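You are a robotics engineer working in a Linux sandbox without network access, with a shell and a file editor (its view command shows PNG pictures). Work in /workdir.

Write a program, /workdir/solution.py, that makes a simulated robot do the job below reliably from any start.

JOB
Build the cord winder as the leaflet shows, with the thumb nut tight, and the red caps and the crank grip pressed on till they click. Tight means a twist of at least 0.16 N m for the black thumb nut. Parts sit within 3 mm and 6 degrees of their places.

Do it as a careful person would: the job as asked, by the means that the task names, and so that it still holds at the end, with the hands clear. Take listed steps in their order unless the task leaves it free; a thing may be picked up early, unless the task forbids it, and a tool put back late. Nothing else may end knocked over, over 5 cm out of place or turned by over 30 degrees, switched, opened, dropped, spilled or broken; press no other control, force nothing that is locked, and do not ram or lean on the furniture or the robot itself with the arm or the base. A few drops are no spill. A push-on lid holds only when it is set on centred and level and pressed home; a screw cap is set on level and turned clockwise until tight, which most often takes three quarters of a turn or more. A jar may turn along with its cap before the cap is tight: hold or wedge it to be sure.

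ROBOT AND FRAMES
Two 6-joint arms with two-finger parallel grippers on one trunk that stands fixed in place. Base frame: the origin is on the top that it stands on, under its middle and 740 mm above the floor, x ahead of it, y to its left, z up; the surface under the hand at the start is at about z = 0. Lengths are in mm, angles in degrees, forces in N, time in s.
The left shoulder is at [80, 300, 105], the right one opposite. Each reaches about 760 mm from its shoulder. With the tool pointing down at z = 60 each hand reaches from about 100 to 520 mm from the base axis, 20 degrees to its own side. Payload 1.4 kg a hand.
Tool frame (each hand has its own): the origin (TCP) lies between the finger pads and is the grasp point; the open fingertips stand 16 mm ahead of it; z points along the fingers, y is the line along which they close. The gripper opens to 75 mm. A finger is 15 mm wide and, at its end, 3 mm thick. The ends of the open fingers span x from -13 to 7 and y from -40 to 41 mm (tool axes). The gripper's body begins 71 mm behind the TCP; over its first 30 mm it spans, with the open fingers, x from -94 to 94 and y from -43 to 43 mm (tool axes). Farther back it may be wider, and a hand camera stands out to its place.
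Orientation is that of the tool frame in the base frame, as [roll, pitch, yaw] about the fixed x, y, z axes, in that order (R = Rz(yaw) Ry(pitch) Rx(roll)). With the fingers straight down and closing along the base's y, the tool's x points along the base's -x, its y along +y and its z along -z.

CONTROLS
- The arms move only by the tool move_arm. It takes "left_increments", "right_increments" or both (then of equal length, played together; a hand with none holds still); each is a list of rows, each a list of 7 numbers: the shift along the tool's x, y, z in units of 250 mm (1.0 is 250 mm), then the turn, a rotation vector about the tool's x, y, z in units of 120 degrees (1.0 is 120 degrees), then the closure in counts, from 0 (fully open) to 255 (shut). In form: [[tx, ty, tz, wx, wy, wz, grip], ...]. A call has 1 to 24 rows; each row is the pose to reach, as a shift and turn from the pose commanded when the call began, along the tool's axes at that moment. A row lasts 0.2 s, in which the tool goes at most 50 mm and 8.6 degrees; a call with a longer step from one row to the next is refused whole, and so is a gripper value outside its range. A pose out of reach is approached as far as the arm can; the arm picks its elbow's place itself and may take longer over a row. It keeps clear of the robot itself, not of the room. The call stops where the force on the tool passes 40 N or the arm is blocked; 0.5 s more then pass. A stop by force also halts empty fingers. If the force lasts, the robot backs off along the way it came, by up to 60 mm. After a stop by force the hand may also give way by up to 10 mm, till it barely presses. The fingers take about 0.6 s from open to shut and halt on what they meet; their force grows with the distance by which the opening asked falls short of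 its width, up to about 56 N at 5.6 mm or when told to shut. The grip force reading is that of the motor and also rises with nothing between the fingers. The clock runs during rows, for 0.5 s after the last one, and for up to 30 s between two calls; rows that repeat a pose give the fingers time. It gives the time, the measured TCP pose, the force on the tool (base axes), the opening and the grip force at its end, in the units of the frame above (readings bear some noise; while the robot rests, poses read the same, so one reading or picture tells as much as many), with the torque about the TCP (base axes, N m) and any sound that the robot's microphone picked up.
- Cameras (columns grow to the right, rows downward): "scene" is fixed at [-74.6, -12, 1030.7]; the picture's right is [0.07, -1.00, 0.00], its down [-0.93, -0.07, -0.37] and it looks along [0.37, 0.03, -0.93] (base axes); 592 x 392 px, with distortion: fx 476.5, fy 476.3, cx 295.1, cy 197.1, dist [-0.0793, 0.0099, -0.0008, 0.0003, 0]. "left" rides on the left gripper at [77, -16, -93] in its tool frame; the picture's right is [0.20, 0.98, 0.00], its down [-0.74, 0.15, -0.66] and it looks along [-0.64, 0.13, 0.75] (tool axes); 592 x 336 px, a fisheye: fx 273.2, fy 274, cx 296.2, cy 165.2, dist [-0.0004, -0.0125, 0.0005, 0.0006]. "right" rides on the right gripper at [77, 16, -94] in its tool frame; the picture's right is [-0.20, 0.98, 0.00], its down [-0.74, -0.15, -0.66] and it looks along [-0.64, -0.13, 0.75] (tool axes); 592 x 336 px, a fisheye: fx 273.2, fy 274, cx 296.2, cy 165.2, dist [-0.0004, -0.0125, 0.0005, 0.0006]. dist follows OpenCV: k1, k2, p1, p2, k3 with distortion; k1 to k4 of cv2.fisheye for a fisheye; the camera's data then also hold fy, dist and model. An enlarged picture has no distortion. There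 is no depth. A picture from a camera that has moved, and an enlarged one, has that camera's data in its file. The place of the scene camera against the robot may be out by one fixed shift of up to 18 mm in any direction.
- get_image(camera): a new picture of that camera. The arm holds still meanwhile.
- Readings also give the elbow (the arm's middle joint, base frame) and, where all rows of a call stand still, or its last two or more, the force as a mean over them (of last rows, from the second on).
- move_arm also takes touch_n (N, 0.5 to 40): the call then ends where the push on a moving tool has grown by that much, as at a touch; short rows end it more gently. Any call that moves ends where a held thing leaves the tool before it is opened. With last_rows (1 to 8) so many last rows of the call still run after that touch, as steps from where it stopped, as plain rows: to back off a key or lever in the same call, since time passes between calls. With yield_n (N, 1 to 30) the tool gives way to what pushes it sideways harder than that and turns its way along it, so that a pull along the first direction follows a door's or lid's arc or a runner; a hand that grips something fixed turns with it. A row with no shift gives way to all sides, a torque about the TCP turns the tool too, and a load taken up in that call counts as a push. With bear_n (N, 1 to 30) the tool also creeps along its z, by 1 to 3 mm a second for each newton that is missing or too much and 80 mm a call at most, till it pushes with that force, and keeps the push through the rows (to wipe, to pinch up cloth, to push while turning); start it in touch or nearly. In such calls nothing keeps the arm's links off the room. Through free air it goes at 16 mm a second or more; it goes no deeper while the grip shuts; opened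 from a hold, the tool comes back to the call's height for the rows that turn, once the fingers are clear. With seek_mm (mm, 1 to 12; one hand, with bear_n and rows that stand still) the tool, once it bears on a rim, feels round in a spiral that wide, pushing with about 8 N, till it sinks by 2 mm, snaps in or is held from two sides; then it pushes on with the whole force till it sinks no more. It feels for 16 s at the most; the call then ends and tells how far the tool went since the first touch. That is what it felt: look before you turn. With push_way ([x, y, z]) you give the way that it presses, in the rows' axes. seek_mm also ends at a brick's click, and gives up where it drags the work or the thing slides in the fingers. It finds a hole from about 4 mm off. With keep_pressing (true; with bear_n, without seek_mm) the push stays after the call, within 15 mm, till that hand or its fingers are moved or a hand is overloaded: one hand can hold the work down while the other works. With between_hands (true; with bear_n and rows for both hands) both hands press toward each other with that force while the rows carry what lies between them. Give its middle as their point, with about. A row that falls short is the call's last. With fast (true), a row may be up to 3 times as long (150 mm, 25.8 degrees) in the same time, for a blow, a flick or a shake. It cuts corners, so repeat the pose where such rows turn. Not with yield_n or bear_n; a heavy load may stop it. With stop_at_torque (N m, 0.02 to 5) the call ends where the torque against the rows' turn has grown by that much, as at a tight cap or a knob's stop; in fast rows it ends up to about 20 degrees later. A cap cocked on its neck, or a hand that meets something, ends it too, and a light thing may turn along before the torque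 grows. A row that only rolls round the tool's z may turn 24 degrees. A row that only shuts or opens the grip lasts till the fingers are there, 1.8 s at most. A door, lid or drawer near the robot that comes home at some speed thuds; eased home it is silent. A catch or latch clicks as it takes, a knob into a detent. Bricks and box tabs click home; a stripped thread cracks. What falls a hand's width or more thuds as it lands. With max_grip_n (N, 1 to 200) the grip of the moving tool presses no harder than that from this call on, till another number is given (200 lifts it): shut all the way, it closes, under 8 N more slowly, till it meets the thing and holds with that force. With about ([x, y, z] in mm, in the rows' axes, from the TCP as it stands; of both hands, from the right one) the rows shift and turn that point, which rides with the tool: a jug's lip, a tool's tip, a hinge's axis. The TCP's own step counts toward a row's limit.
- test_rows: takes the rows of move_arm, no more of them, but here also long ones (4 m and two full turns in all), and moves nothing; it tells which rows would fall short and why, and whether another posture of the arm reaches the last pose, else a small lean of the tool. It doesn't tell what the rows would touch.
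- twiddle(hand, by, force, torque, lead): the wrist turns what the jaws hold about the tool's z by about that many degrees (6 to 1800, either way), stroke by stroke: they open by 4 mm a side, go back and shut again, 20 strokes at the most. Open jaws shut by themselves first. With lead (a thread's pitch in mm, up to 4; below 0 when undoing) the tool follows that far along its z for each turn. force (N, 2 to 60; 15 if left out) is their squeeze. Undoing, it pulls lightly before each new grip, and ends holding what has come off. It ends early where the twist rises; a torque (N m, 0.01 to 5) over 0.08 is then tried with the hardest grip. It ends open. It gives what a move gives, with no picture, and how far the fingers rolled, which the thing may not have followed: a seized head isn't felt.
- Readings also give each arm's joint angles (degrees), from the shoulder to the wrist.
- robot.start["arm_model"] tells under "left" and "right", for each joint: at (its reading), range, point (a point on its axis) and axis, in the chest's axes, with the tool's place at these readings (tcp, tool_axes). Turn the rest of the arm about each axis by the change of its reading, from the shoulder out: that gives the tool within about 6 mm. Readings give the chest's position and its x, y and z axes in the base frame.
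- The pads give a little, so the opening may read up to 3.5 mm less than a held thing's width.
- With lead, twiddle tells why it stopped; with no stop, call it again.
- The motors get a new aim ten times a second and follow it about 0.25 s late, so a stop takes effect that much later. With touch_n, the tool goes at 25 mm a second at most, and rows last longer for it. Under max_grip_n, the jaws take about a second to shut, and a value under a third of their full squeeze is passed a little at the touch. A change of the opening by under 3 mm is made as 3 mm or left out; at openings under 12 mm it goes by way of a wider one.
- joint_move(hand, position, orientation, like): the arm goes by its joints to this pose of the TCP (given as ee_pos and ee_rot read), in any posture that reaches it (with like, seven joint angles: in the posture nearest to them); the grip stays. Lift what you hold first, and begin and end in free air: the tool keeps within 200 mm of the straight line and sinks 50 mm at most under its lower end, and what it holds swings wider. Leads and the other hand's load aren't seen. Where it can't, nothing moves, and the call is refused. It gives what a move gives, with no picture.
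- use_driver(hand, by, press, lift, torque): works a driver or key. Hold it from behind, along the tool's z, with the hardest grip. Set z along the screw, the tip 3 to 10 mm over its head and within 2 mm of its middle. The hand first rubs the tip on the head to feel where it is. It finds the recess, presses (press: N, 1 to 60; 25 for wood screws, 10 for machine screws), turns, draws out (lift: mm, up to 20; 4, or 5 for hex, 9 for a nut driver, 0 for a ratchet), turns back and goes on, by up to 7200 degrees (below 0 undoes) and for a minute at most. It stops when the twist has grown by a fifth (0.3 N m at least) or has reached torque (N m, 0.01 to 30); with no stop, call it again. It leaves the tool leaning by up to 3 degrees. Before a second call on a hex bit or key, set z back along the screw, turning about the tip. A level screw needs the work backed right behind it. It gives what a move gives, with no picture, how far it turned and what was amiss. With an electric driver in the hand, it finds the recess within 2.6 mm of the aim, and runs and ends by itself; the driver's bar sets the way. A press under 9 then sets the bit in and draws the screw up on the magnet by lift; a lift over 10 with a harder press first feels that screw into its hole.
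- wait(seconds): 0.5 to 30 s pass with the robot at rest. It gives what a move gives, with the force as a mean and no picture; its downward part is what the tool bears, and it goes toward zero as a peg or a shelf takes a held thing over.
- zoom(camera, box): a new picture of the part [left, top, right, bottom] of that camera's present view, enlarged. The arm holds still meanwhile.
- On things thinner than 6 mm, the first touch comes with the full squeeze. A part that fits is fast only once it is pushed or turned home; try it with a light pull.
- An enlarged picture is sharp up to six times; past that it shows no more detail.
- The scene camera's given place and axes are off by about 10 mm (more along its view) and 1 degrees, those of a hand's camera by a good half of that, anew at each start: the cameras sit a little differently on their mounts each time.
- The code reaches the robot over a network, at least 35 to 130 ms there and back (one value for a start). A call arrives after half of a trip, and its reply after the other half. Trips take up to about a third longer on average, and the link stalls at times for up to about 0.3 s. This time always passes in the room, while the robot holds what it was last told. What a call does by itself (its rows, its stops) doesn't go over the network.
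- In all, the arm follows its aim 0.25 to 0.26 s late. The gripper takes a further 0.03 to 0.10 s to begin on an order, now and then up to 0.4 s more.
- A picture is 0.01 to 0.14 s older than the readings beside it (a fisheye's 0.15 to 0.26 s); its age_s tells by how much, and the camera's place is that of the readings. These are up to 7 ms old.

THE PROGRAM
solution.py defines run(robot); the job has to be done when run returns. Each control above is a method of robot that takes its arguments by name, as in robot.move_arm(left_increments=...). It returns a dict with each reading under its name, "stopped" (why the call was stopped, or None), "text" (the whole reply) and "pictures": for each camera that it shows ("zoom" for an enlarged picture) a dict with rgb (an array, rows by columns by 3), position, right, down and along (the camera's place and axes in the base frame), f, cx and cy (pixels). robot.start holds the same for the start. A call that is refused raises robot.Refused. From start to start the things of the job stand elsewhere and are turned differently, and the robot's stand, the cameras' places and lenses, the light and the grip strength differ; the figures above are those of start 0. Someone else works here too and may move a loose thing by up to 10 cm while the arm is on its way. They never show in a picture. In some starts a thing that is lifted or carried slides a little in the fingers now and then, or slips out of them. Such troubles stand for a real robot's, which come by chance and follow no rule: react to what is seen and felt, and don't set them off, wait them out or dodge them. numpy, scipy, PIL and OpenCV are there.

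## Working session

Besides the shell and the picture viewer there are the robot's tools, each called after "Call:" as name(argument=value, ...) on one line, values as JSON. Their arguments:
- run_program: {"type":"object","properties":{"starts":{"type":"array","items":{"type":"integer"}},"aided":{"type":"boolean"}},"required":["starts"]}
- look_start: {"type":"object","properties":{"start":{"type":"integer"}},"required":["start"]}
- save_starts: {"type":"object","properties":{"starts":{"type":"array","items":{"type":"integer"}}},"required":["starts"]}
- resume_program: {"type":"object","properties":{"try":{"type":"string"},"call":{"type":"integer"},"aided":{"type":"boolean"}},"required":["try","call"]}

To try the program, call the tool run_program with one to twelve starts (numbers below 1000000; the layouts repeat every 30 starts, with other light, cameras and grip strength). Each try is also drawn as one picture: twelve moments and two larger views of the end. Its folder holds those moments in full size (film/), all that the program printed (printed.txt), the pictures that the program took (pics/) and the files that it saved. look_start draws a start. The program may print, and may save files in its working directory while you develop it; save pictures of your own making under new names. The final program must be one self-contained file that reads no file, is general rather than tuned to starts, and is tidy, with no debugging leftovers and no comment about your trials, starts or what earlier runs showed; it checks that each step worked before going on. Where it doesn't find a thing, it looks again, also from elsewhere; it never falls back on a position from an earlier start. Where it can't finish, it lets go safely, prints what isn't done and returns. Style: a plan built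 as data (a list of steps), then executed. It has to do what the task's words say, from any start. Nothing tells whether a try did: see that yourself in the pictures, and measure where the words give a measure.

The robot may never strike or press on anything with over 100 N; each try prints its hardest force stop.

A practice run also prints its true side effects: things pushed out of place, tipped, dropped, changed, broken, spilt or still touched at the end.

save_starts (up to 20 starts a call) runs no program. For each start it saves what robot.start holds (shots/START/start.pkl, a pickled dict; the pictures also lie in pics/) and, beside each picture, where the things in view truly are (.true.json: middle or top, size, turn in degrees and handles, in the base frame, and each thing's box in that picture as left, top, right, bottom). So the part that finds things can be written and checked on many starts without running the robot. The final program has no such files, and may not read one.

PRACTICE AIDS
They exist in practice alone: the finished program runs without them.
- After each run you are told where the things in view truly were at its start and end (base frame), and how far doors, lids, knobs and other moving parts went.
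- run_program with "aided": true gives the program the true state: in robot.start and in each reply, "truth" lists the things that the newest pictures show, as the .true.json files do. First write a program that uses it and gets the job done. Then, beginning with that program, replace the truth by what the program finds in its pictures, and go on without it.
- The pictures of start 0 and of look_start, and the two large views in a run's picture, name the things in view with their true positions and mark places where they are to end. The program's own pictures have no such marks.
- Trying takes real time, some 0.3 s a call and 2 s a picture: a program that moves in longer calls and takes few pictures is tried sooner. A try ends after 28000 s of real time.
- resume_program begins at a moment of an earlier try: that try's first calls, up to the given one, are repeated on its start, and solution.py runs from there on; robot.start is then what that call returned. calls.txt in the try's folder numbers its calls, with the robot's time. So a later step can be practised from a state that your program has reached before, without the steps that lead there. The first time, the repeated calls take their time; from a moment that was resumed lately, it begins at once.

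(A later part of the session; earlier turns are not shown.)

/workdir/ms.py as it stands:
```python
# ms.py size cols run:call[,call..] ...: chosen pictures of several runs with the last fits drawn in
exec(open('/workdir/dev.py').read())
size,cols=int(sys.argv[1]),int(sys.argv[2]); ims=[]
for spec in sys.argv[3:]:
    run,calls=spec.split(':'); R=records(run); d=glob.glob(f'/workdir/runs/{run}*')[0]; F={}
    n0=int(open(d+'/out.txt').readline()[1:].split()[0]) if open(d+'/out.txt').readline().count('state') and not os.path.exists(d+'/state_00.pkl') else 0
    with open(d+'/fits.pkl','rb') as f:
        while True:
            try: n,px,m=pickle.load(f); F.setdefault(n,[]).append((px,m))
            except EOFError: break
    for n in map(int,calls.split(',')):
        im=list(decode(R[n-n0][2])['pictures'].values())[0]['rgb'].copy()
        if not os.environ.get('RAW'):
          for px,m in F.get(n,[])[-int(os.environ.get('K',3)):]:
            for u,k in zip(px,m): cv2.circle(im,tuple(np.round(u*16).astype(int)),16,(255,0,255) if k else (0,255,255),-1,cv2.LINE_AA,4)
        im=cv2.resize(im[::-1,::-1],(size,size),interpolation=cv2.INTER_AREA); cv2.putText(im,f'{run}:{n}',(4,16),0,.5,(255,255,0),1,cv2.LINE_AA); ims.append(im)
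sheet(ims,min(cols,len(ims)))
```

Call:
run_program(starts=[47,71,60,61,63,65,66,67,69])

```text
start 47: the program ran to its end; ended at 873 s after 580 calls; force stops 0; side effects: none; picture: runs/030_start47/film.png
truly, at the start (base frame, mm): orange disc middle [191.0, 142.0, 16.0], turned -100.0 degrees; yellow disc middle [301.0, -315.0, 14.0], turned -116.0 degrees; white ring middle [440.0, 59.0, 5.0], turned -109.0 degrees; white ring middle [494.0, -38.0, 5.0], turned -81.0 degrees; blue peg middle [416.0, 282.0, 31.0], turned -110.0 degrees; blue peg middle [379.0, 205.0, 31.0], turned -66.0 degrees; blue peg middle [350.0, 122.0, 31.0], turned -64.0 degrees; blue peg middle [450.0, 161.0, 31.0], turned -72.0 degrees; blue peg middle [447.0, 219.0, 31.0], turned -78.0 degrees; blue peg middle [499.0, 99.0, 31.0], turned -112.0 degrees; grey roller middle [437.0, -263.0, 15.0], turned -107.0 degrees; grey roller middle [468.0, -320.0, 15.0], turned -93.0 degrees; black thumb nut middle [493.0, -99.0, 9.0], turned -84.0 degrees; green crank grip middle [493.0, -146.0, 20.0], turned -80.0 degrees; red cap middle [599.0, -173.0, 8.0], turned -122.0 degrees; red cap middle [519.0, -267.0, 8.0], turned -111.0 degrees
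truly, at the end (base frame, mm): orange disc middle [334.0, -5.0, 46.0], turned -89.0 degrees; yellow disc middle [333.0, -5.0, 102.0], turned -89.0 degrees; white ring middle [333.0, -5.0, 25.0], turned -134.0 degrees; white ring middle [333.0, -5.0, 121.0], turned -77.0 degrees; blue peg middle [378.0, 22.0, 69.0], turned 169.0 degrees; blue peg middle [335.0, -57.0, 69.0], turned -111.0 degrees; blue peg middle [379.0, -30.0, 69.0], turned -39.0 degrees; blue peg middle [333.0, 47.0, 69.0], turned -77.0 degrees; blue peg middle [289.0, -32.0, 69.0], turned -124.0 degrees; blue peg middle [288.0, 20.0, 69.0], turned -179.0 degrees; grey roller middle [354.0, -145.0, 61.0], turned -85.0 degrees; grey roller middle [312.0, -145.0, 61.0], turned -80.0 degrees; black thumb nut middle [333.0, -5.0, 136.0], turned -87.0 degrees; green crank grip middle [273.0, -6.0, 116.0], turned -56.0 degrees; red cap middle [312.0, -145.0, 85.0], turned -155.0 degrees; red cap middle [354.0, -145.0, 85.0], turned -88.0 degrees
The cord winder is built.

start 71: the program ran to its end; ended at 854 s after 554 calls; force stops 0; side effects: none; picture: runs/030_start71/film.png
truly, at the start (base frame, mm): orange disc middle [262.0, 203.0, 16.0], turned -103.0 degrees; yellow disc middle [272.0, -289.0, 14.0], turned -89.0 degrees; white ring middle [384.0, 133.0, 5.0], turned -91.0 degrees; white ring middle [462.0, 6.0, 5.0], turned -106.0 degrees; blue peg middle [459.0, 241.0, 31.0], turned -114.0 degrees; blue peg middle [417.0, 248.0, 31.0], turned -121.0 degrees; blue peg middle [510.0, 85.0, 31.0], turned -105.0 degrees; blue peg middle [434.0, 186.0, 31.0], turned -70.0 degrees; blue peg middle [516.0, 169.0, 31.0], turned -92.0 degrees; blue peg middle [463.0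, 133.0, 31.0], turned -123.0 degrees; grey roller middle [460.0, -230.0, 15.0], turned -94.0 degrees; grey roller middle [395.0, -279.0, 15.0], turned -102.0 degrees; black thumb nut middle [437.0, -112.0, 9.0], turned -87.0 degrees; green crank grip middle [487.0, -167.0, 20.0], turned -82.0 degrees; red cap middle [532.0, -244.0, 8.0], turned -94.0 degrees; red cap middle [584.0, -259.0, 8.0], turned -122.0 degrees
truly, at the end (base frame, mm): orange disc middle [333.0, -5.0, 46.0], turned -148.0 degrees; yellow disc middle [333.0, -5.0, 102.0], turned -29.0 degrees; white ring middle [333.0, -5.0, 121.0], turned -112.0 degrees; white ring middle [333.0, -5.0, 25.0], turned -109.0 degrees; blue peg middle [378.0, 23.0, 69.0], turned -175.0 degrees; blue peg middle [379.0, -29.0, 69.0], turned -116.0 degrees; blue peg middle [288.0, 21.0, 69.0], turned -111.0 degrees; blue peg middle [335.0, -56.0, 69.0], turned -112.0 degrees; blue peg middle [332.0, 48.0, 69.0], turned -99.0 degrees; blue peg middle [289.0, -31.0, 69.0], turned -153.0 degrees; grey roller middle [312.0, -145.0, 61.0], turned -92.0 degrees; grey roller middle [354.0, -145.0, 61.0], turned -78.0 degrees; black thumb nut middle [333.0, -5.0, 136.0], turned -96.0 degrees; green crank grip middle [304.0, -57.0, 116.0], turned -55.0 degrees; red cap middle [354.0, -145.0, 85.0], turned -83.0 degrees; red cap middle [312.0, -145.0, 85.0], turned -86.0 degrees
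The cord winder is built.

start 60: the program ran to its end; ended at 883 s after 601 calls; force stops 0; side effects: none; picture: runs/030_start60/film.png
truly, at the start (base frame, mm): orange disc middle [220.0, 218.0, 16.0], turned -95.0 degrees; yellow disc middle [274.0, -310.0, 14.0], turned -92.0 degrees; white ring middle [504.0, 40.0, 5.0], turned -77.0 degrees; white ring middle [461.0, -28.0, 5.0], turned -55.0 degrees; blue peg middle [336.0, 276.0, 31.0], turned -78.0 degrees; blue peg middle [398.0, 213.0, 31.0], turned -121.0 degrees; blue peg middle [463.0, 133.0, 31.0], turned -80.0 degrees; blue peg middle [529.0, 298.0, 31.0], turned -121.0 degrees; blue peg middle [468.0, 241.0, 31.0], turned -53.0 degrees; blue peg middle [410.0, 148.0, 31.0], turned -58.0 degrees; grey roller middle [446.0, -265.0, 15.0], turned -83.0 degrees; grey roller middle [469.0, -324.0, 15.0], turned -93.0 degrees; black thumb nut middle [450.0, -116.0, 9.0], turned -111.0 degrees; green crank grip middle [506.0, -93.0, 20.0], turned -108.0 degrees; red cap middle [415.0, -338.0, 8.0], turned -60.0 degrees; red cap middle [530.0, -189.0, 8.0], turned -108.0 degrees
truly, at the end (base frame, mm): orange disc middle [333.0, -4.0, 46.0], turned -89.0 degrees; yellow disc middle [333.0, -5.0, 102.0], turned -28.0 degrees; white ring middle [333.0, -5.0, 121.0], turned -95.0 degrees; white ring middle [333.0, -5.0, 25.0], turned -41.0 degrees; blue peg middle [379.0, -29.0, 69.0], turned -81.0 degrees; blue peg middle [334.0, -56.0, 69.0], turned -170.0 degrees; blue peg middle [332.0, 48.0, 69.0], turned -71.0 degrees; blue peg middle [287.0, 20.0, 69.0], turned -154.0 degrees; blue peg middle [289.0, -31.0, 69.0], turned -102.0 degrees; blue peg middle [378.0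, 23.0, 69.0], turned -96.0 degrees; grey roller middle [354.0, -145.0, 61.0], turned -59.0 degrees; grey roller middle [312.0, -145.0, 61.0], turned -78.0 degrees; black thumb nut middle [333.0, -5.0, 136.0], turned -118.0 degrees; green crank grip middle [305.0, -57.0, 116.0], turned -109.0 degrees; red cap middle [354.0, -145.0, 85.0], turned -26.0 degrees; red cap middle [312.0, -145.0, 85.0], turned -89.0 degrees
The cord winder is built.

start 61: the program ran to its end; ended at 862 s after 560 calls; force stops 0; side effects: none; picture: runs/030_start61/film.png
truly, at the start (base frame, mm): orange disc middle [265.0, 194.0, 16.0], turned -121.0 degrees; yellow disc middle [295.0, -356.0, 14.0], turned -118.0 degrees; white ring middle [453.0, 38.0, 5.0], turned -93.0 degrees; white ring middle [487.0, -32.0, 5.0], turned -94.0 degrees; blue peg middle [434.0, 299.0, 31.0], turned -120.0 degrees; blue peg middle [445.0, 181.0, 31.0], turned -87.0 degrees; blue peg middle [451.0, 97.0, 31.0], turned -126.0 degrees; blue peg middle [408.0, 223.0, 31.0], turned -111.0 degrees; blue peg middle [402.0, 137.0, 31.0], turned -61.0 degrees; blue peg middle [498.0, 124.0, 31.0], turned -111.0 degrees; grey roller middle [466.0, -229.0, 15.0], turned -112.0 degrees; grey roller middle [466.0, -291.0, 15.0], turned -100.0 degrees; black thumb nut middle [452.0, -87.0, 9.0], turned -75.0 degrees; green crank grip middle [426.0, -172.0, 20.0], turned -86.0 degrees; red cap middle [466.0, -176.0, 8.0], turned -117.0 degrees; red cap middle [525.0, -324.0, 8.0], turned -124.0 degrees
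truly, at the end (base frame, mm): orange disc middle [333.0, -5.0, 46.0], turned -153.0 degrees; yellow disc middle [333.0, -5.0, 102.0], turned -93.0 degrees; white ring middle [334.0, -5.0, 25.0], turned -86.0 degrees; white ring middle [333.0, -5.0, 121.0], turned -94.0 degrees; blue peg middle [331.0, -57.0, 69.0], turned 170.0 degrees; blue peg middle [287.0, -29.0, 69.0], turned -125.0 degrees; blue peg middle [336.0, 47.0, 69.0], turned -122.0 degrees; blue peg middle [377.0, -33.0, 69.0], turned -106.0 degrees; blue peg middle [380.0, 18.0, 69.0], turned -108.0 degrees; blue peg middle [290.0, 23.0, 69.0], turned -120.0 degrees; grey roller middle [312.0, -145.0, 61.0], turned -111.0 degrees; grey roller middle [354.0, -145.0, 61.0], turned -75.0 degrees; black thumb nut middle [333.0, -5.0, 136.0], turned -96.0 degrees; green crank grip middle [274.0, -2.0, 116.0], turned -52.0 degrees; red cap middle [354.0, -145.0, 85.0], turned -107.0 degrees; red cap middle [312.0, -145.0, 85.0], turned -90.0 degrees
The cord winder is built.

start 63: the program ran to its end; ended at 862 s after 569 calls; force stops 0; side effects: none; picture: runs/030_start63/film.png
truly, at the start (base frame, mm): orange disc middle [305.0, 232.0, 16.0], turned -71.0 degrees; yellow disc middle [264.0, -313.0, 14.0], turned -104.0 degrees; white ring middle [505.0, 41.0, 5.0], turned -77.0 degrees; white ring middle [459.0, -36.0, 5.0], turned -69.0 degrees; blue peg middle [445.0, 257.0, 31.0], turned -69.0 degrees; blue peg middle [464.0, 182.0, 31.0], turned -79.0 degrees; blue peg middle [353.0, 108.0, 31.0], turned -89.0 degrees; blue peg middle [435.0, 315.0, 31.0], turned -118.0 degrees; blue peg middle [449.0, 140.0, 31.0], turned -120.0 degrees; blue peg middle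 [490.0, 143.0, 31.0], turned -79.0 degrees; grey roller middle [404.0, -234.0, 15.0], turned -107.0 degrees; grey roller middle [574.0, -259.0, 15.0], turned -58.0 degrees; black thumb nut middle [489.0, -100.0, 9.0], turned -56.0 degrees; green crank grip middle [506.0, -31.0, 20.0], turned -94.0 degrees; red cap middle [451.0, -171.0, 8.0], turned -114.0 degrees; red cap middle [519.0, -336.0, 8.0], turned -86.0 degrees
truly, at the end (base frame, mm): orange disc middle [333.0, -5.0, 46.0], turned -88.0 degrees; yellow disc middle [333.0, -5.0, 102.0], turned -28.0 degrees; white ring middle [333.0, -5.0, 121.0], turned -94.0 degrees; white ring middle [333.0, -5.0, 25.0], turned -52.0 degrees; blue peg middle [378.0, 23.0, 69.0], turned -133.0 degrees; blue peg middle [332.0, 47.0, 69.0], turned -74.0 degrees; blue peg middle [379.0, -29.0, 69.0], turned -61.0 degrees; blue peg middle [335.0, -56.0, 69.0], turned 179.0 degrees; blue peg middle [289.0, -32.0, 69.0], turned -162.0 degrees; blue peg middle [287.0, 20.0, 69.0], turned -89.0 degrees; grey roller middle [354.0, -145.0, 61.0], turned -89.0 degrees; grey roller middle [312.0, -145.0, 61.0], turned -51.0 degrees; black thumb nut middle [333.0, -5.0, 136.0], turned -60.0 degrees; green crank grip middle [305.0, -58.0, 116.0], turned -90.0 degrees; red cap middle [354.0, -145.0, 85.0], turned -114.0 degrees; red cap middle [312.0, -145.0, 85.0], turned -49.0 degrees
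The cord winder is built.

start 65: the program ran to its end; ended at 910 s after 577 calls; force stops 0; side effects: none; picture: runs/030_start65/film.png
truly, at the start (base frame, mm): orange disc middle [197.0, 149.0, 16.0], turned -118.0 degrees; yellow disc middle [225.0, -338.0, 14.0], turned -115.0 degrees; white ring middle [441.0, 75.0, 5.0], turned -109.0 degrees; white ring middle [461.0, 21.0, 5.0], turned -77.0 degrees; blue peg middle [548.0, 200.0, 31.0], turned -104.0 degrees; blue peg middle [398.0, 163.0, 31.0], turned -69.0 degrees; blue peg middle [514.0, 26.0, 31.0], turned -83.0 degrees; blue peg middle [432.0, 270.0, 31.0], turned -63.0 degrees; blue peg middle [461.0, 163.0, 31.0], turned -78.0 degrees; blue peg middle [400.0, 212.0, 31.0], turned -118.0 degrees; grey roller middle [461.0, -226.0, 15.0], turned -90.0 degrees; grey roller middle [375.0, -350.0, 15.0], turned -103.0 degrees; black thumb nut middle [474.0, -84.0, 9.0], turned -111.0 degrees; green crank grip middle [395.0, -260.0, 20.0], turned -103.0 degrees; red cap middle [540.0, -247.0, 8.0], turned -120.0 degrees; red cap middle [425.0, -392.0, 8.0], turned -53.0 degrees
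truly, at the end (base frame, mm): orange disc middle [333.0, -4.0, 46.0], turned -89.0 degrees; yellow disc middle [333.0, -5.0, 102.0], turned -29.0 degrees; white ring middle [333.0, -5.0, 121.0], turned -126.0 degrees; white ring middle [333.0, -5.0, 25.0], turned -88.0 degrees; blue peg middle [333.0, 48.0, 69.0], turned -108.0 degrees; blue peg middle [334.0, -56.0, 69.0], turned -110.0 degrees; blue peg middle [288.0, 21.0, 69.0], turned -83.0 degrees; blue peg middle [378.0, 22.0, 69.0], turned -123.0 degrees; blue peg middle [306.0, 5.0, 48.0], turned -24.0 degrees; blue peg middle [379.0, -30.0, 69.0], turned -110.0 degrees; grey roller middle [312.0, -145.0, 61.0], turned -80.0 degrees; grey roller middle [354.0, -145.0, 61.0], turned -67.0 degrees; black thumb nut middle [333.0, -5.0, 136.0], turned -83.0 degrees; green crank grip middle [304.0, -57.0, 116.0], turned -67.0 degrees; red cap middle [312.0, -145.0, 85.0], turned -97.0 degrees; red cap middle [354.0, -145.0, 85.0], turned -17.0 degrees
The cord winder is built.

start 66: the program ran to its end; ended at 881 s after 549 calls; force stops 0; side effects: none; picture: runs/030_start66/film.png
truly, at the start (base frame, mm): orange disc middle [276.0, 236.0, 16.0], turned -72.0 degrees; yellow disc middle [312.0, -354.0, 14.0], turned -82.0 degrees; white ring middle [475.0, 44.0, 5.0], turned -81.0 degrees; white ring middle [492.0, -15.0, 5.0], turned -76.0 degrees; blue peg middle [436.0, 245.0, 31.0], turned -95.0 degrees; blue peg middle [412.0, 202.0, 31.0], turned -74.0 degrees; blue peg middle [374.0, 106.0, 31.0], turned -116.0 degrees; blue peg middle [402.0, 330.0, 31.0], turned -100.0 degrees; blue peg middle [469.0, 127.0, 31.0], turned -84.0 degrees; blue peg middle [514.0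, 92.0, 31.0], turned -69.0 degrees; grey roller middle [443.0, -234.0, 15.0], turned -109.0 degrees; grey roller middle [573.0, -203.0, 15.0], turned -66.0 degrees; black thumb nut middle [466.0, -84.0, 9.0], turned -121.0 degrees; green crank grip middle [454.0, -176.0, 20.0], turned -117.0 degrees; red cap middle [443.0, -325.0, 8.0], turned -76.0 degrees; red cap middle [511.0, -226.0, 8.0], turned -68.0 degrees
truly, at the end (base frame, mm): orange disc middle [333.0, -5.0, 46.0], turned -89.0 degrees; yellow disc middle [333.0, -5.0, 102.0], turned -28.0 degrees; white ring middle [333.0, -5.0, 25.0], turned -108.0 degrees; white ring middle [333.0, -5.0, 121.0], turned -82.0 degrees; blue peg middle [289.0, -32.0, 69.0], turned -143.0 degrees; blue peg middle [378.0, 22.0, 69.0], turned -122.0 degrees; blue peg middle [334.0, -56.0, 69.0], turned -145.0 degrees; blue peg middle [379.0, -29.0, 69.0], turned -110.0 degrees; blue peg middle [332.0, 47.0, 69.0], turned -72.0 degrees; blue peg middle [288.0, 20.0, 69.0], turned -135.0 degrees; grey roller middle [354.0, -145.0, 61.0], turned -90.0 degrees; grey roller middle [312.0, -145.0, 61.0], turned -82.0 degrees; black thumb nut middle [333.0, -5.0, 136.0], turned -130.0 degrees; green crank grip middle [305.0, -58.0, 116.0], turned -88.0 degrees; red cap middle [354.0, -145.0, 85.0], turned -43.0 degrees; red cap middle [312.0, -145.0, 85.0], turned -44.0 degrees
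The cord winder is built.

start 67: the program ran to its end; ended at 877 s after 570 calls; force stops 0; side effects: none; picture: runs/030_start67/film.png
truly, at the start (base frame, mm): orange disc middle [230.0, 218.0, 16.0], turned -119.0 degrees; yellow disc middle [254.0, -323.0, 14.0], turned -57.0 degrees; white ring middle [463.0, 82.0, 5.0], turned -100.0 degrees; white ring middle [438.0, 28.0, 5.0], turned -69.0 degrees; blue peg middle [382.0, 240.0, 31.0], turned -80.0 degrees; blue peg middle [377.0, 185.0, 31.0], turned -121.0 degrees; blue peg middle [366.0, 125.0, 31.0], turned -86.0 degrees; blue peg middle [550.0, 237.0, 31.0], turned -79.0 degrees; blue peg middle [508.0, 226.0, 31.0], turned -86.0 degrees; blue peg middle [450.0, 133.0, 31.0], turned -91.0 degrees; grey roller middle [406.0, -243.0, 15.0], turned -126.0 degrees; grey roller middle [438.0, -314.0, 15.0], turned -113.0 degrees; black thumb nut middle [480.0, -76.0, 9.0], turned -100.0 degrees; green crank grip middle [464.0, -126.0, 20.0], turned -90.0 degrees; red cap middle [480.0, -244.0, 8.0], turned -58.0 degrees; red cap middle [385.0, -305.0, 8.0], turned -105.0 degrees
truly, at the end (base frame, mm): orange disc middle [333.0, -5.0, 46.0], turned -147.0 degrees; yellow disc middle [333.0, -5.0, 102.0], turned 33.0 degrees; white ring middle [333.0, -5.0, 121.0], turned -119.0 degrees; white ring middle [333.0, -5.0, 25.0], turned -76.0 degrees; blue peg middle [379.0, -28.0, 69.0], turned -75.0 degrees; blue peg middle [335.0, -56.0, 69.0], turned -163.0 degrees; blue peg middle [376.0, 24.0, 69.0], turned -118.0 degrees; blue peg middle [287.0, 19.0, 69.0], turned -164.0 degrees; blue peg middle [330.0, 47.0, 69.0], turned -90.0 degrees; blue peg middle [289.0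, -33.0, 69.0], turned -114.0 degrees; grey roller middle [354.0, -145.0, 61.0], turned -107.0 degrees; grey roller middle [312.0, -145.0, 61.0], turned -99.0 degrees; black thumb nut middle [333.0, -5.0, 136.0], turned -103.0 degrees; green crank grip middle [366.0, -55.0, 116.0], turned -95.0 degrees; red cap middle [312.0, -145.0, 85.0], turned -36.0 degrees; red cap middle [354.0, -145.0, 85.0], turned -76.0 degrees
The cord winder is built.

start 69: the program ran to its end; ended at 852 s after 570 calls; force stops 0; side effects: none; picture: runs/030_start69/film.png
truly, at the start (base frame, mm): orange disc middle [261.0, 163.0, 16.0], turned -83.0 degrees; yellow disc middle [237.0, -284.0, 14.0], turned -96.0 degrees; white ring middle [462.0, 89.0, 5.0], turned -81.0 degrees; white ring middle [480.0, -39.0, 5.0], turned -106.0 degrees; blue peg middle [379.0, 230.0, 31.0], turned -68.0 degrees; blue peg middle [515.0, 86.0, 31.0], turned -108.0 degrees; blue peg middle [416.0, 147.0, 31.0], turned -57.0 degrees; blue peg middle [516.0, 297.0, 31.0], turned -86.0 degrees; blue peg middle [434.0, 229.0, 31.0], turned -123.0 degrees; blue peg middle [532.0, 149.0, 31.0], turned -71.0 degrees; grey roller middle [441.0, -237.0, 15.0], turned -95.0 degrees; grey roller middle [382.0, -246.0, 15.0], turned -101.0 degrees; black thumb nut middle [466.0, -96.0, 9.0], turned -69.0 degrees; green crank grip middle [530.0, -68.0, 20.0], turned -104.0 degrees; red cap middle [391.0, -320.0, 8.0], turned -84.0 degrees; red cap middle [509.0, -301.0, 8.0], turned -80.0 degrees
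truly, at the end (base frame, mm): orange disc middle [334.0, -5.0, 46.0], turned -88.0 degrees; yellow disc middle [333.0, -5.0, 102.0], turned -88.0 degrees; white ring middle [333.0, -5.0, 25.0], turned -100.0 degrees; white ring middle [333.0, -5.0, 121.0], turned -121.0 degrees; blue peg middle [380.0, -29.0, 69.0], turned -60.0 degrees; blue peg middle [288.0, 19.0, 69.0], turned -115.0 degrees; blue peg middle [377.0, 23.0, 69.0], turned -95.0 degrees; blue peg middle [290.0, -33.0, 69.0], turned -138.0 degrees; blue peg middle [336.0, -57.0, 69.0], turned -173.0 degrees; blue peg middle [331.0, 47.0, 69.0], turned -76.0 degrees; grey roller middle [312.0, -145.0, 61.0], turned -93.0 degrees; grey roller middle [354.0, -145.0, 61.0], turned -82.0 degrees; black thumb nut middle [333.0, -5.0, 136.0], turned -67.0 degrees; green crank grip middle [274.0, -7.0, 116.0], turned -77.0 degrees; red cap middle [354.0, -145.0, 85.0], turned -51.0 degrees; red cap middle [312.0, -145.0, 85.0], turned -48.0 degrees
yellow disc: the yellow disc isn't where it was
The cord winder is built.
```

```bash
cd /workdir; grep -n -E "STEP|SEATED|TROUBLE|BLOCKED|HEARD|STOPPED|slid|ASIDE" runs/030_start65/out.txt | cut -c1-180 | sed -n 1,90p
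```

```text
30:[60 66] STEP grey roller 1 right [  42.61 -291.71] tilt 20 bearings -8 26 rating 0.0
48:[81 100] SEATED grey roller 1 q 0.83 -0.6
50:[81 100] STEP grey roller 2 right [ 131.21 -167.91] tilt 20 bearings 10 20 rating -0.0
68:[104 128] SEATED grey roller 2 q 0.82 +0.2
70:[104 128] STEP red cap 1 right [  96.5  -332.74] tilt 20 bearings -13 26 rating 0.0
86:[123 154] HEARD snap
89:[127 158] SEATED red cap 1 q 0.89 +0.4
91:[127 158] STEP red cap 2 right [ 212.99 -186.48] tilt 20 bearings 6 30 rating -0.4
108:[147 185] HEARD snap
111:[151 189] SEATED red cap 2 q 0.85 +0.3
113:[151 189] STEP lower white ring left [127.12  82.2 ] tilt 20 bearings -15 -49 rating -0.2
130:[171 217] PLUNGE lower white ring 126.7 [ 0.32  0.15 -3.43] F [-2.7, 2.7, 0.1] BLOCKED
134:[177 227] SEATED lower white ring q 0.79 +0.8
136:[181 227] STEP orange disc left [-134.77  208.03] tilt 20 bearings -69 -51 rating -0.2
156:[202 253] PLUNGE orange disc 126.7 [-0.16 -0.24 -3.51] F [-0.1, -0.1, 0.3] BLOCKED
160:[208 264] SEATED orange disc q 0.87 +0.7
162:[208 264] STEP blue peg 1 left [ 69.35 272.57] tilt 20 bearings -15 -7 rating -1.2
184:[227 288] PLUNGE blue peg 1 23.5 [-0.47  0.52 -3.19] F [-2.3, 2.5, -0.4] BLOCKED
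189:[233 295] SEATED blue peg 1 q 0.87 -0.2
191:[233 295] STEP blue peg 2 left [ 67.26 223.19] tilt 20 bearings -22 -63 rating -0.7
209:[251 321] PLUNGE blue peg 2 23.5 [ 0.73 -0.61 -3.82] F [-1.0, 0.5, 0.9] BLOCKED
214:[257 328] SEATED blue peg 2 q 0.84 -0.1
216:[257 328] STEP blue peg 3 left [101.55 331.79] tilt 20 bearings -5 -62 rating -0.4
233:[276 356] SEATED blue peg 3 q 0.91 -0.2
235:[276 356] STEP blue peg 4 left [131.22 223.7 ] tilt 20 bearings -19 -56 rating -0.1
256:[295 384] PLUNGE blue peg 4 23.5 [ 0.31 -1.22 -4.82] F [0.4, 0.7, 1.7] BLOCKED
261:[301 391] SEATED blue peg 4 q 0.88 -0.3
263:[301 391] STEP blue peg 5 left [218.67 261.41] tilt 20 bearings -12 -13 rating -0.4
279:[322 421] SEATED blue peg 5 q 0.88 -0.1
281:[322 421] STEP blue peg 6 left [181.38  88.12] tilt 20 bearings -31 -31 rating -1.9
302:[343 450] SEATED blue peg 6 q 0.35 None
305:[345 452] SEATED blue peg 6 q 0.75 -0.2
307:[355 452] STEP yellow disc right [-106.77 -278.22] tilt 27 bearings -41 45 rating -2.0
336:[379 486] PLUNGE yellow disc 126.7 [ 0.05 -0.27 -4.85] F [-0.8, -1.1, 0.5] BLOCKED
342:[383 492] PLUNGE yellow disc 100.4 [-0.4  -0.32  0.07] F [-1.2, -0.6, 2.5] BLOCKED
343:[384 494] PLUNGE yellow disc 100.4 [-0.53 -0.27 -0.09] F [-2.5, -2.6, 2.2] BLOCKED
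349:[387 498] PLUNGE yellow disc 100.4 [-0.5   0.6  -0.01] F [-1.7, -2.8, 0.6] BLOCKED
350:[388 500] PLUNGE yellow disc 100.4 [-0.53  0.68 -0.06] F [-2.6, -3.9, 1.2] BLOCKED
356:[391 504] PLUNGE yellow disc 100.4 [-0.68 -0.05 -4.97] F [-1.7, -2.1, -2.6] BLOCKED
360:[397 512] SEATED yellow disc q 0.92 -0.5
362:[397 512] STEP upper white ring left [108.63 135.84] tilt 20 bearings -41 -49 rating -0.0
374:[413 538] PLUNGE upper white ring 140.8 [ 0.06 -1.01 -4.75] F [-1.7, 1.5, 0.5] BLOCKED
380:[417 544] PLUNGE upper white ring 126.7 [-0.26 -0.35  0.69] F [-1.8, 1.5, 1.8] BLOCKED
385:[423 552] SEATED upper white ring q 0.90 -0.0
387:[423 552] STEP thumb nut on the shaft right [141.17 -22.4 ] tilt 20 bearings 17 45 rating -0.5
407:[446 586] SEATED thumb nut on the shaft q 0.72 +1.2
412:[449 589] SEATED thumb nut tight q 0.61 +7.7
430:[539 850] STOPPED stopped in row 4 (right hand): the torque grew by the amount asked; the commanded pose is now the measured one 33.8  [ -2.02  50.59 148.21] 
432:[544 860] STOPPED stopped in row 12 (right hand): the torque grew by the amount asked; the commanded pose is now the measured one 33.4  [ -3.71  52.8  146.57] 
434:[549 867] STOPPED stopped in row 3 (right hand): the torque grew by the amount asked; the commanded pose is now the measured one 33.8  [ -3.42  51.13 149.5 ] 
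438:[554 872] SEATED thumb nut tight q 0.70 +0.4
440:[554 872] STEP green crank grip right [  64.8  -200.01] tilt 20 bearings 7 43 rating 0.0
456:[572 901] HEARD snap
460:[576 905] SEATED green crank grip q 0.81 +0.4
```

View /workdir/runs/030_start65/film.png

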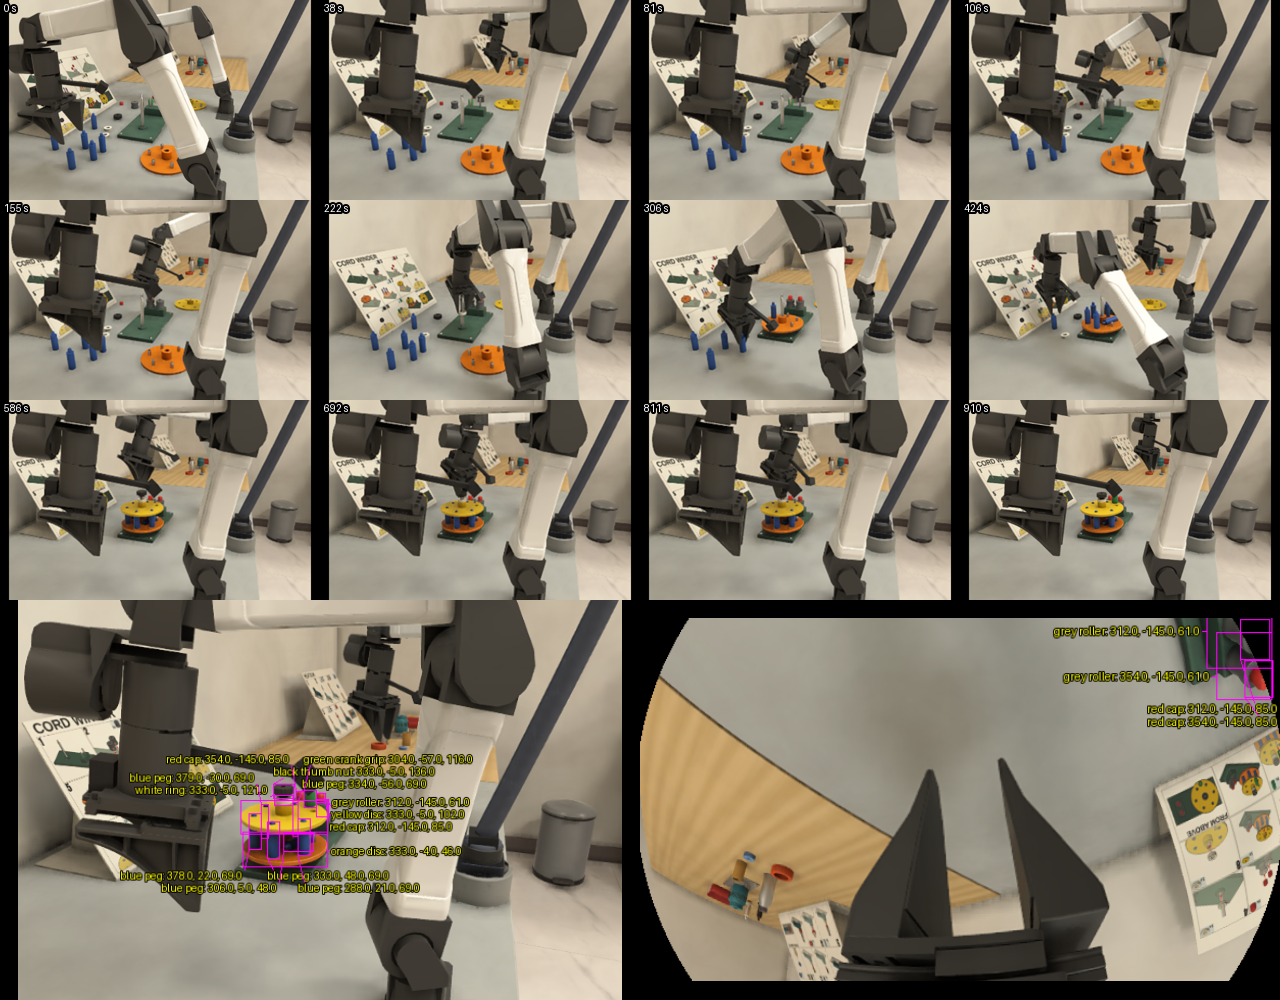

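```bash
cd /workdir && sed -n 216,306p runs/030_start65/out.txt | cut -c1-200; grep zoom runs/030_start65/calls.txt | awk '$1>255 && $1<375 {printf "%s,",$1}'
```

```text
[257 328] STEP blue peg 3 left [101.55 331.79] tilt 20 bearings -5 -62 rating -0.4
[260 334] sight blue peg [-0.61 -0.6   1.23] merit 0.80 q 0.92
[260 334] sight blue peg [-0.21 -0.24  1.27] merit 0.76 q 0.88
[262 336] sight blue peg [-1.22  0.15  2.6 ] merit 0.74 q 0.89
[264 339] closed 18.6 [-0.01  0.08  1.46]
[266 341] held q 0.95 change [-0.36  0.26  0.36] [ 0.05  0.02 -0.17] at [11.57  0.17 43.44] lean 0.4 w 18.6
[268 346] held q 0.93 change [ 0.   -0.07  0.05] [ 0.02 -0.    0.04] at [11.58  0.1  43.49] lean 0.2 w 18.6
[268 346] fixture q 0.82 n 429 [-1.63 -1.03  0.16] [-0.29 -0.19 -0.2 ]
[268 346]    reel q 0.84 [ 0.03 -0.15  0.31] [ 0.3  -0.1   0.06] rough -1
[270 348] held q 0.96 change [-0.02  0.06 -0.09] [-0.    0.    0.01] at [11.56  0.16 43.4 ] lean 0.1 w 18.6
[270 348] fixture q 0.80 n 329 [0.09 0.55 0.13] [-0.12 -0.01 -0.  ]
[270 348]    reel q 0.84 [ 0.09 -0.17  0.24] [ 0.28  0.12 -0.12] rough 0
[270 348] miss [-0.58 -0.54] gap 5.7
[271 351] PLUNGE blue peg 3 23.5 [-0.91  1.42 -8.32] F [-2.3, 1.9, -0.5] 
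[272 352] lowered to seat-1.0: +0.0 [-0.12 -0.44] F [3.1, -1.4, 1.0] w 18.6
[276 356] fixture q 0.82 n 312 [0.08 0.34 0.03] [-0.38  0.09  0.11]
[276 356]    reel q 0.87 [-0.15 -0.05  0.02] [ 0.12 -0.06  0.4 ] rough 0
[276 356] SEATED blue peg 3 q 0.91 -0.2
[276 356] state 9 saved at call 276
[276 356] STEP blue peg 4 left [131.22 223.7 ] tilt 20 bearings -19 -56 rating -0.1
[279 360] sight blue peg [-1.2   0.    1.42] merit 0.82 q 0.93
[279 360] sight white ring [ 1.34 -1.46  0.68] merit 0.39 q 0.62
[281 362] sight blue peg [-2.03  0.4   3.28] merit 0.56 q 0.77
[283 365] closed 18.6 [ 0.49 -0.01  0.75]
[285 367] held q 0.93 change [-0.76  0.4   0.96] [-0.12 -0.04 -0.31] at [11.02  0.24 43.31] lean 0.4 w 18.6
[288 374] held q 0.88 change [ 0.02 -0.06  0.13] [-0.01 -0.   -0.03] at [11.05  0.18 43.43] lean 0.2 w 18.6
[288 374] fixture q 0.79 n 373 [-1.93 -0.72  0.66] [-0.16  0.09 -0.05]
[288 374]    reel q 0.83 [-0.21  0.12  0.33] [0.   0.02 0.36] rough 0
[290 377] held q 0.90 change [-0.05 -0.02 -0.1 ] [-0.02 -0.01 -0.14] at [10.99  0.16 43.34] lean 0.5 w 18.6
[290 377] fixture q 0.81 n 530 [ 0.29  0.03 -0.07] [0.27 0.07 0.04]
[290 377]    reel q 0.82 [-0.19 -0.05  0.15] [ 0.07 -0.1  -0.18] rough 0
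[290 377] miss [-1.09 -0.35] gap 3.8
[292 379] held q 0.92 change [-0.   -0.01  0.04] [-0.04 -0.01 -0.19] at [10.99  0.15 43.38] lean 0.3 w 18.6
[292 379] fixture q 0.82 n 531 [ 0.37  0.12 -0.14] [-0.05  0.18  0.09]
[292 379]    reel q 0.81 [-0.18 -0.05  0.16] [ 0.09 -0.09 -1.  ] rough 1
[292 379] miss [-1.37 -0.55] gap 4.1
[294 382] held q 0.88 change [-0.01 -0.02  0.01] [-0.01 -0.01 -0.11] at [10.98  0.13 43.39] lean 0.4 w 18.6
[294 382] fixture q 0.80 n 533 [0.5  0.15 0.06] [-0.35 -0.07  0.13]
[294 382]    reel q 0.85 [-0.1  -0.02  0.24] [ 0.18  0.05 -0.18] rough 0
[294 382] miss [0.22 0.06] gap 4.4
[295 384] PLUNGE blue peg 4 23.5 [ 0.31 -1.22 -4.82] F [0.4, 0.7, 1.7] BLOCKED
[296 386] PLUNGE blue peg 4 23.5 [ 0.25 -0.73 -9.15] F [0.8, -0.1, 1.6] 
[297 387] lowered to seat-1.0: -0.3 [ 0.52 -0.31] F [2.0, -2.3, 1.7] w 18.6
[301 391] fixture q 0.76 n 515 [ 1.02  0.28 -0.67] [-0.1  -0.34 -0.18]
[301 391]    reel q 0.84 [0.15 0.33 0.38] [ 0.25  0.25 -0.77] rough 1
[301 391] SEATED blue peg 4 q 0.88 -0.3
[301 391] state 10 saved at call 301
[301 391] STEP blue peg 5 left [218.67 261.41] tilt 20 bearings -12 -13 rating -0.4
[304 398] sight blue peg [-0.91 -1.16  2.56] merit 0.83 q 0.93
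[306 400] sight blue peg [-2.4  -0.88  3.59] merit 0.71 q 0.81
[310 406] closed 18.6 [-0.25  0.77  1.82]
[312 407] held q 0.93 change [-0.11  0.89  0.18] [ 0.02  0.18 -0.04] at [11.33  0.17 43.8 ] lean 0.2 w 18.6
[314 411] held q 0.83 change [ 0.01 -0.07  0.09] [-0.01 -0.   -0.05] at [11.34  0.1  43.89] lean 0.7 w 18.6
[314 411] fixture q 0.79 n 232 [-0.27 -0.41  0.77] [ 0.11 -0.39 -0.1 ]
[314 411]    reel q 0.84 [-0.02  0.11  0.24] [0.04 0.12 0.19] rough 0
[316 413] held q 0.87 change [-0.03  0.06 -0.05] [-0.08 -0.01 -0.21] at [11.31  0.16 43.84] lean 0.2 w 18.6
[316 413] fixture q 0.82 n 295 [-0.35 -0.15 -0.06] [0.1 0.2 0. ]
[316 413]    reel q 0.87 [0.29 0.35 0.08] [-0.21  0.07 -0.18] rough 0
[316 413] miss [-0.35  0.05] gap 6.0
[317 416] PLUNGE blue peg 5 23.5 [-0.1   1.14 -8.19] F [-0.6, 1.3, -0.2] 
[318 417] lowered to seat-1.0: -0.5 [ 0.66 -0.24] F [1.1, -0.8, 1.3] w 18.6
[322 421] fixture q 0.83 n 272 [ 0.23  0.16 -0.1 ] [-0.01 -0.18  0.03]
[322 421]    reel q 0.84 [ 0.02 -0.01  0.16] [0.11 0.07 0.62] rough -1
[322 421] SEATED blue peg 5 q 0.88 -0.1
[322 421] state 11 saved at call 322
[322 421] STEP blue peg 6 left [181.38  88.12] tilt 20 bearings -31 -31 rating -1.9
[325 425] sight blue peg [ 2.07 -2.38  3.01] merit 0.74 q 0.80
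[325 425] sight black thumb nut [ 0.93 -1.7   2.34] merit 0.55 q 0.70
[327 427] sight blue peg [-1.25  1.1   4.28] merit 0.64 q 0.78
[329 430] closed 18.6 [ 0.12 -1.54 -0.23]
[331 431] held q 0.85 change [-0.96 -1.08  0.06] [-0.26 -0.22 -0.38] at [11.05  0.16 41.3 ] lean 0.5 w 18.6
[333 437] held q 0.90 change [ 0.03 -0.04  0.15] [ 0.03 -0.    0.09] at [11.08  0.12 41.45] lean 0.1 w 18.6
[333 437] fixture q 0.85 n 420 [-0.56 -0.39  0.24] [-0.04 -0.23 -0.13]
[333 437]    reel q 0.76 [-0.34  0.14  0.16] [-0.09  0.3   0.66] rough -1
[335 439] held q 0.88 change [-0.11  0.04 -0.16] [ 0.11 -0.02  0.3 ] at [10.97  0.16 41.29] lean 0.3 w 18.6
[335 439] fixture q 0.83 n 387 [ 0.28 -0.42 -0.14] [ 0.12  0.06 -0.1 ]
[335 439]    reel q 0.72 [-0.58  0.3   0.55] [-0.09 -0.15  1.23] rough -1
[335 439] miss [-1.08 -1.46] gap 6.1
[337 442] held q 0.88 change [-0.02  0.01  0.07] [ 0.07 -0.02  0.15] at [10.95  0.17 41.36] lean 0.1 w 18.6
[337 442] fixture q 0.84 n 386 [ 0.12 -0.04 -0.16] [0.07 0.1  0.08]
[337 442]    reel q 0.71 [-0.49  0.26  0.44] [-0.03 -0.08  1.03] rough -1
[337 442] miss [-0.35 -0.51] gap 5.8
[338 444] PLUNGE blue peg 6 23.5 [ 0.29 -0.02 -7.97] F [-1.1, 2.5, -0.9] 
[339 446] lowered to seat-1.0: +0.3 [ 0.6 -0.4] F [1.5, -1.6, 0.6] w 18.6
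[343 450] fixture q 0.89 n 487 [ 1.41  0.56 -0.18] [ 0.03 -0.04  0.3 ]
[343 450]    reel q 0.71 [-0.3   0.22  0.27] [-0.08 -0.04 -0.1 ] rough 0
[343 450] SEATED blue peg 6 q 0.35 None
[345 452] fixture q 0.87 n 331 [ 0.54 -0.93 -0.76] [-0.07 -0.1  -0.19]
[345 452]    reel q 0.81 [-0.09  0.22  0.03] [ 0.04 -0.    0.02] rough 0
[345 452] SEATED blue peg 6 q 0.75 -0.2
[345 452] state 12 saved at call 345
257,260,262,266,268,270,276,279,281,285,288,290,292,294,301,304,306,312,314,316,322,325,327,331,333,335,337,343,345,359,361,365,367,369,371,373,
```

```bash
cd /workdir && RAW=1 python3 ms.py 400 4 030_start65:233,243,249,257,268,270,276,288,301,314,333,345 2>&1 | tail -1; grep zoom runs/030_start65/calls.txt | awk '$1>200 && $1<260 {printf "%s,",$1}'; sed -n 162,215p runs/030_start65/out.txt | cut -c1-170
```

```text
IndexError: list index out of range
201,208,211,213,218,220,222,224,226,233,236,238,244,246,248,250,257,[208 264] STEP blue peg 1 left [ 69.35 272.57] tilt 20 bearings -15 -7 rating -1.2
[211 268] sight blue peg [-0.68  0.01  1.17] merit 0.79 q 0.89
[211 268] sight blue peg [-0.66  0.04  1.02] merit 0.77 q 0.86
[211 268] sight blue peg [-0.79 -0.14  1.47] merit 0.79 q 0.91
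[213 270] sight blue peg [-0.99  0.07  2.2 ] merit 0.78 q 0.89
[216 273] closed 18.6 [-0.04 -0.8   0.77]
[218 275] held q 0.96 change [-0.21 -0.52  0.58] [-0.23  0.28 -0.25] at [11.55  0.16 42.99] lean 0.5 w 18.6
[220 280] held q 0.88 change [ 0.06 -0.08  0.19] [-0.03  0.   -0.1 ] at [11.61  0.08 43.18] lean 0.3 w 18.6
[220 280] fixture q 0.87 n 298 [-0.73 -0.62  1.17] [-0.1  -0.41 -0.09]
[220 280]    reel q 0.84 [0.09 0.12 0.12] [-0.16  0.09 -0.85] rough 1
[222 282] held q 0.95 change [-0.03  0.01 -0.14] [0.06 0.   0.07] at [11.58  0.09 43.04] lean 0.7 w 18.6
[222 282] fixture q 0.80 n 405 [-0.07 -0.24 -0.05] [ 0.21 -0.02  0.19]
[222 282]    reel q 0.80 [0.   0.12 0.12] [-0.08  0.09 -1.47] rough 1
[222 282] miss [-0.91 -1.22] gap 3.1
[224 284] held q 0.95 change [ 0.03  0.01 -0.  ] [0.08 0.   0.16] at [11.61  0.1  43.03] lean 0.3 w 18.6
[224 284] fixture q 0.86 n 391 [ 0.19  0.25 -0.01] [-0.01  0.04 -0.01]
[224 284]    reel q 0.81 [-0.1   0.02  0.11] [-0.01  0.02 -1.83] rough 2
[224 284] miss [ 1.44 -0.35] gap 2.6
[226 286] held q 0.94 change [ 0.01 -0.01 -0.02] [0.05 0.   0.1 ] at [11.62  0.09 43.01] lean 0.2 w 18.6
[226 286] fixture q 0.81 n 396 [ 0.17  0.02 -0.1 ] [ 0.11 -0.1  -0.01]
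[226 286]    reel q 0.79 [-0.06  0.06  0.  ] [-0.04 -0.01 -2.  ] rough 2
[226 286] miss [ 0.34 -0.36] gap 3.1
[227 288] PLUNGE blue peg 1 23.5 [-0.47  0.52 -3.19] F [-2.3, 2.5, -0.4] BLOCKED
[228 290] PLUNGE blue peg 1 23.5 [-0.35 -0.16 -7.62] F [-1.9, 2.5, -0.6] 
[229 292] lowered to seat-1.0: -0.2 [-0.09  0.15] F [3.8, -3.6, 1.3] w 18.6
[233 295] fixture q 0.80 n 363 [ 0.55  0.39 -0.31] [ 0.01  0.07 -0.05]
[233 295]    reel q 0.79 [-0.59  0.2   0.02] [-0.15 -0.17  1.03] rough 0
[233 295] SEATED blue peg 1 q 0.87 -0.2
[233 295] state 7 saved at call 233
[233 295] STEP blue peg 2 left [ 67.26 223.19] tilt 20 bearings -22 -63 rating -0.7
[236 300] sight blue peg [-1.12 -0.05  0.53] merit 0.80 q 0.89
[236 300] sight blue peg [-1.34 -0.17  1.16] merit 0.81 q 0.90
[236 300] sight white ring [-1.58  0.63  1.88] merit 0.26 q 0.59
[238 302] sight blue peg [-0.44 -0.48  1.46] merit 0.70 q 0.78
[242 306] closed 18.6 [ 0.6  -0.46  0.72]
[244 308] held q 0.91 change [ 0.05  0.08 -0.25] [-0.13  0.04 -0.02] at [12.42  0.27 41.88] lean 0.5 w 18.6
[246 314] held q 0.89 change [-0.01 -0.11  0.06] [-0.08 -0.01 -0.26] at [12.42  0.16 41.95] lean 0.5 w 18.6
[246 314] fixture q 0.85 n 429 [-2.14 -0.76  1.27] [-0.19 -0.25 -0.1 ]
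[246 314]    reel q 0.85 [0.19 0.03 0.07] [0.06 0.24 0.08] rough -1
[248 316] held q 0.88 change [-0.06 -0.03 -0.05] [-0.05 -0.02 -0.33] at [12.36  0.12 41.9 ] lean 0.5 w 18.6
[248 316] fixture q 0.70 n 581 [-0.2   0.03  0.14] [ 0.14 -0.25  0.04]
[248 316]    reel q 0.87 [ 0.11 -0.01  0.1 ] [-0.09  0.2  -0.96] rough 1
[248 316] miss [-1.11 -0.19] gap 2.8
[250 319] held q 0.89 change [-0.03 -0.03  0.01] [-0.04 -0.02 -0.25] at [12.33  0.1  41.91] lean 0.3 w 18.6
[250 319] fixture q 0.71 n 580 [ 0.11  0.57 -0.15] [ 0.13 -0.11  0.01]
[250 319]    reel q 0.87 [ 0.09 -0.02  0.04] [-0.1   0.17 -1.01] rough 1
[250 319] miss [ 0.21 -0.15] gap 2.7
[251 321] PLUNGE blue peg 2 23.5 [ 0.73 -0.61 -3.82] F [-1.0, 0.5, 0.9] BLOCKED
[252 323] PLUNGE blue peg 2 23.5 [ 0.53  0.2  -8.53] F [-0.4, 1.7, 0.2] 
[253 324] lowered to seat-1.0: -0.2 [ 0.94 -0.62] F [1.9, -2.3, 1.4] w 18.6
[257 328] fixture q 0.74 n 562 [ 0.59 -0.05 -0.49] [-0.02 -0.22  0.09]
[257 328]    reel q 0.87 [-0.44  0.7  -0.07] [-0.38 -0.22  0.67] rough 1
[257 328] SEATED blue peg 2 q 0.84 -0.1
[257 328] state 8 saved at call 257
```

```bash
cd /workdir && RAW=1 python3 ms.py 400 4 030_start65:233,246,257,268,276,288,301,314,322,333,343,345 && echo ok
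```

```text
ok
```

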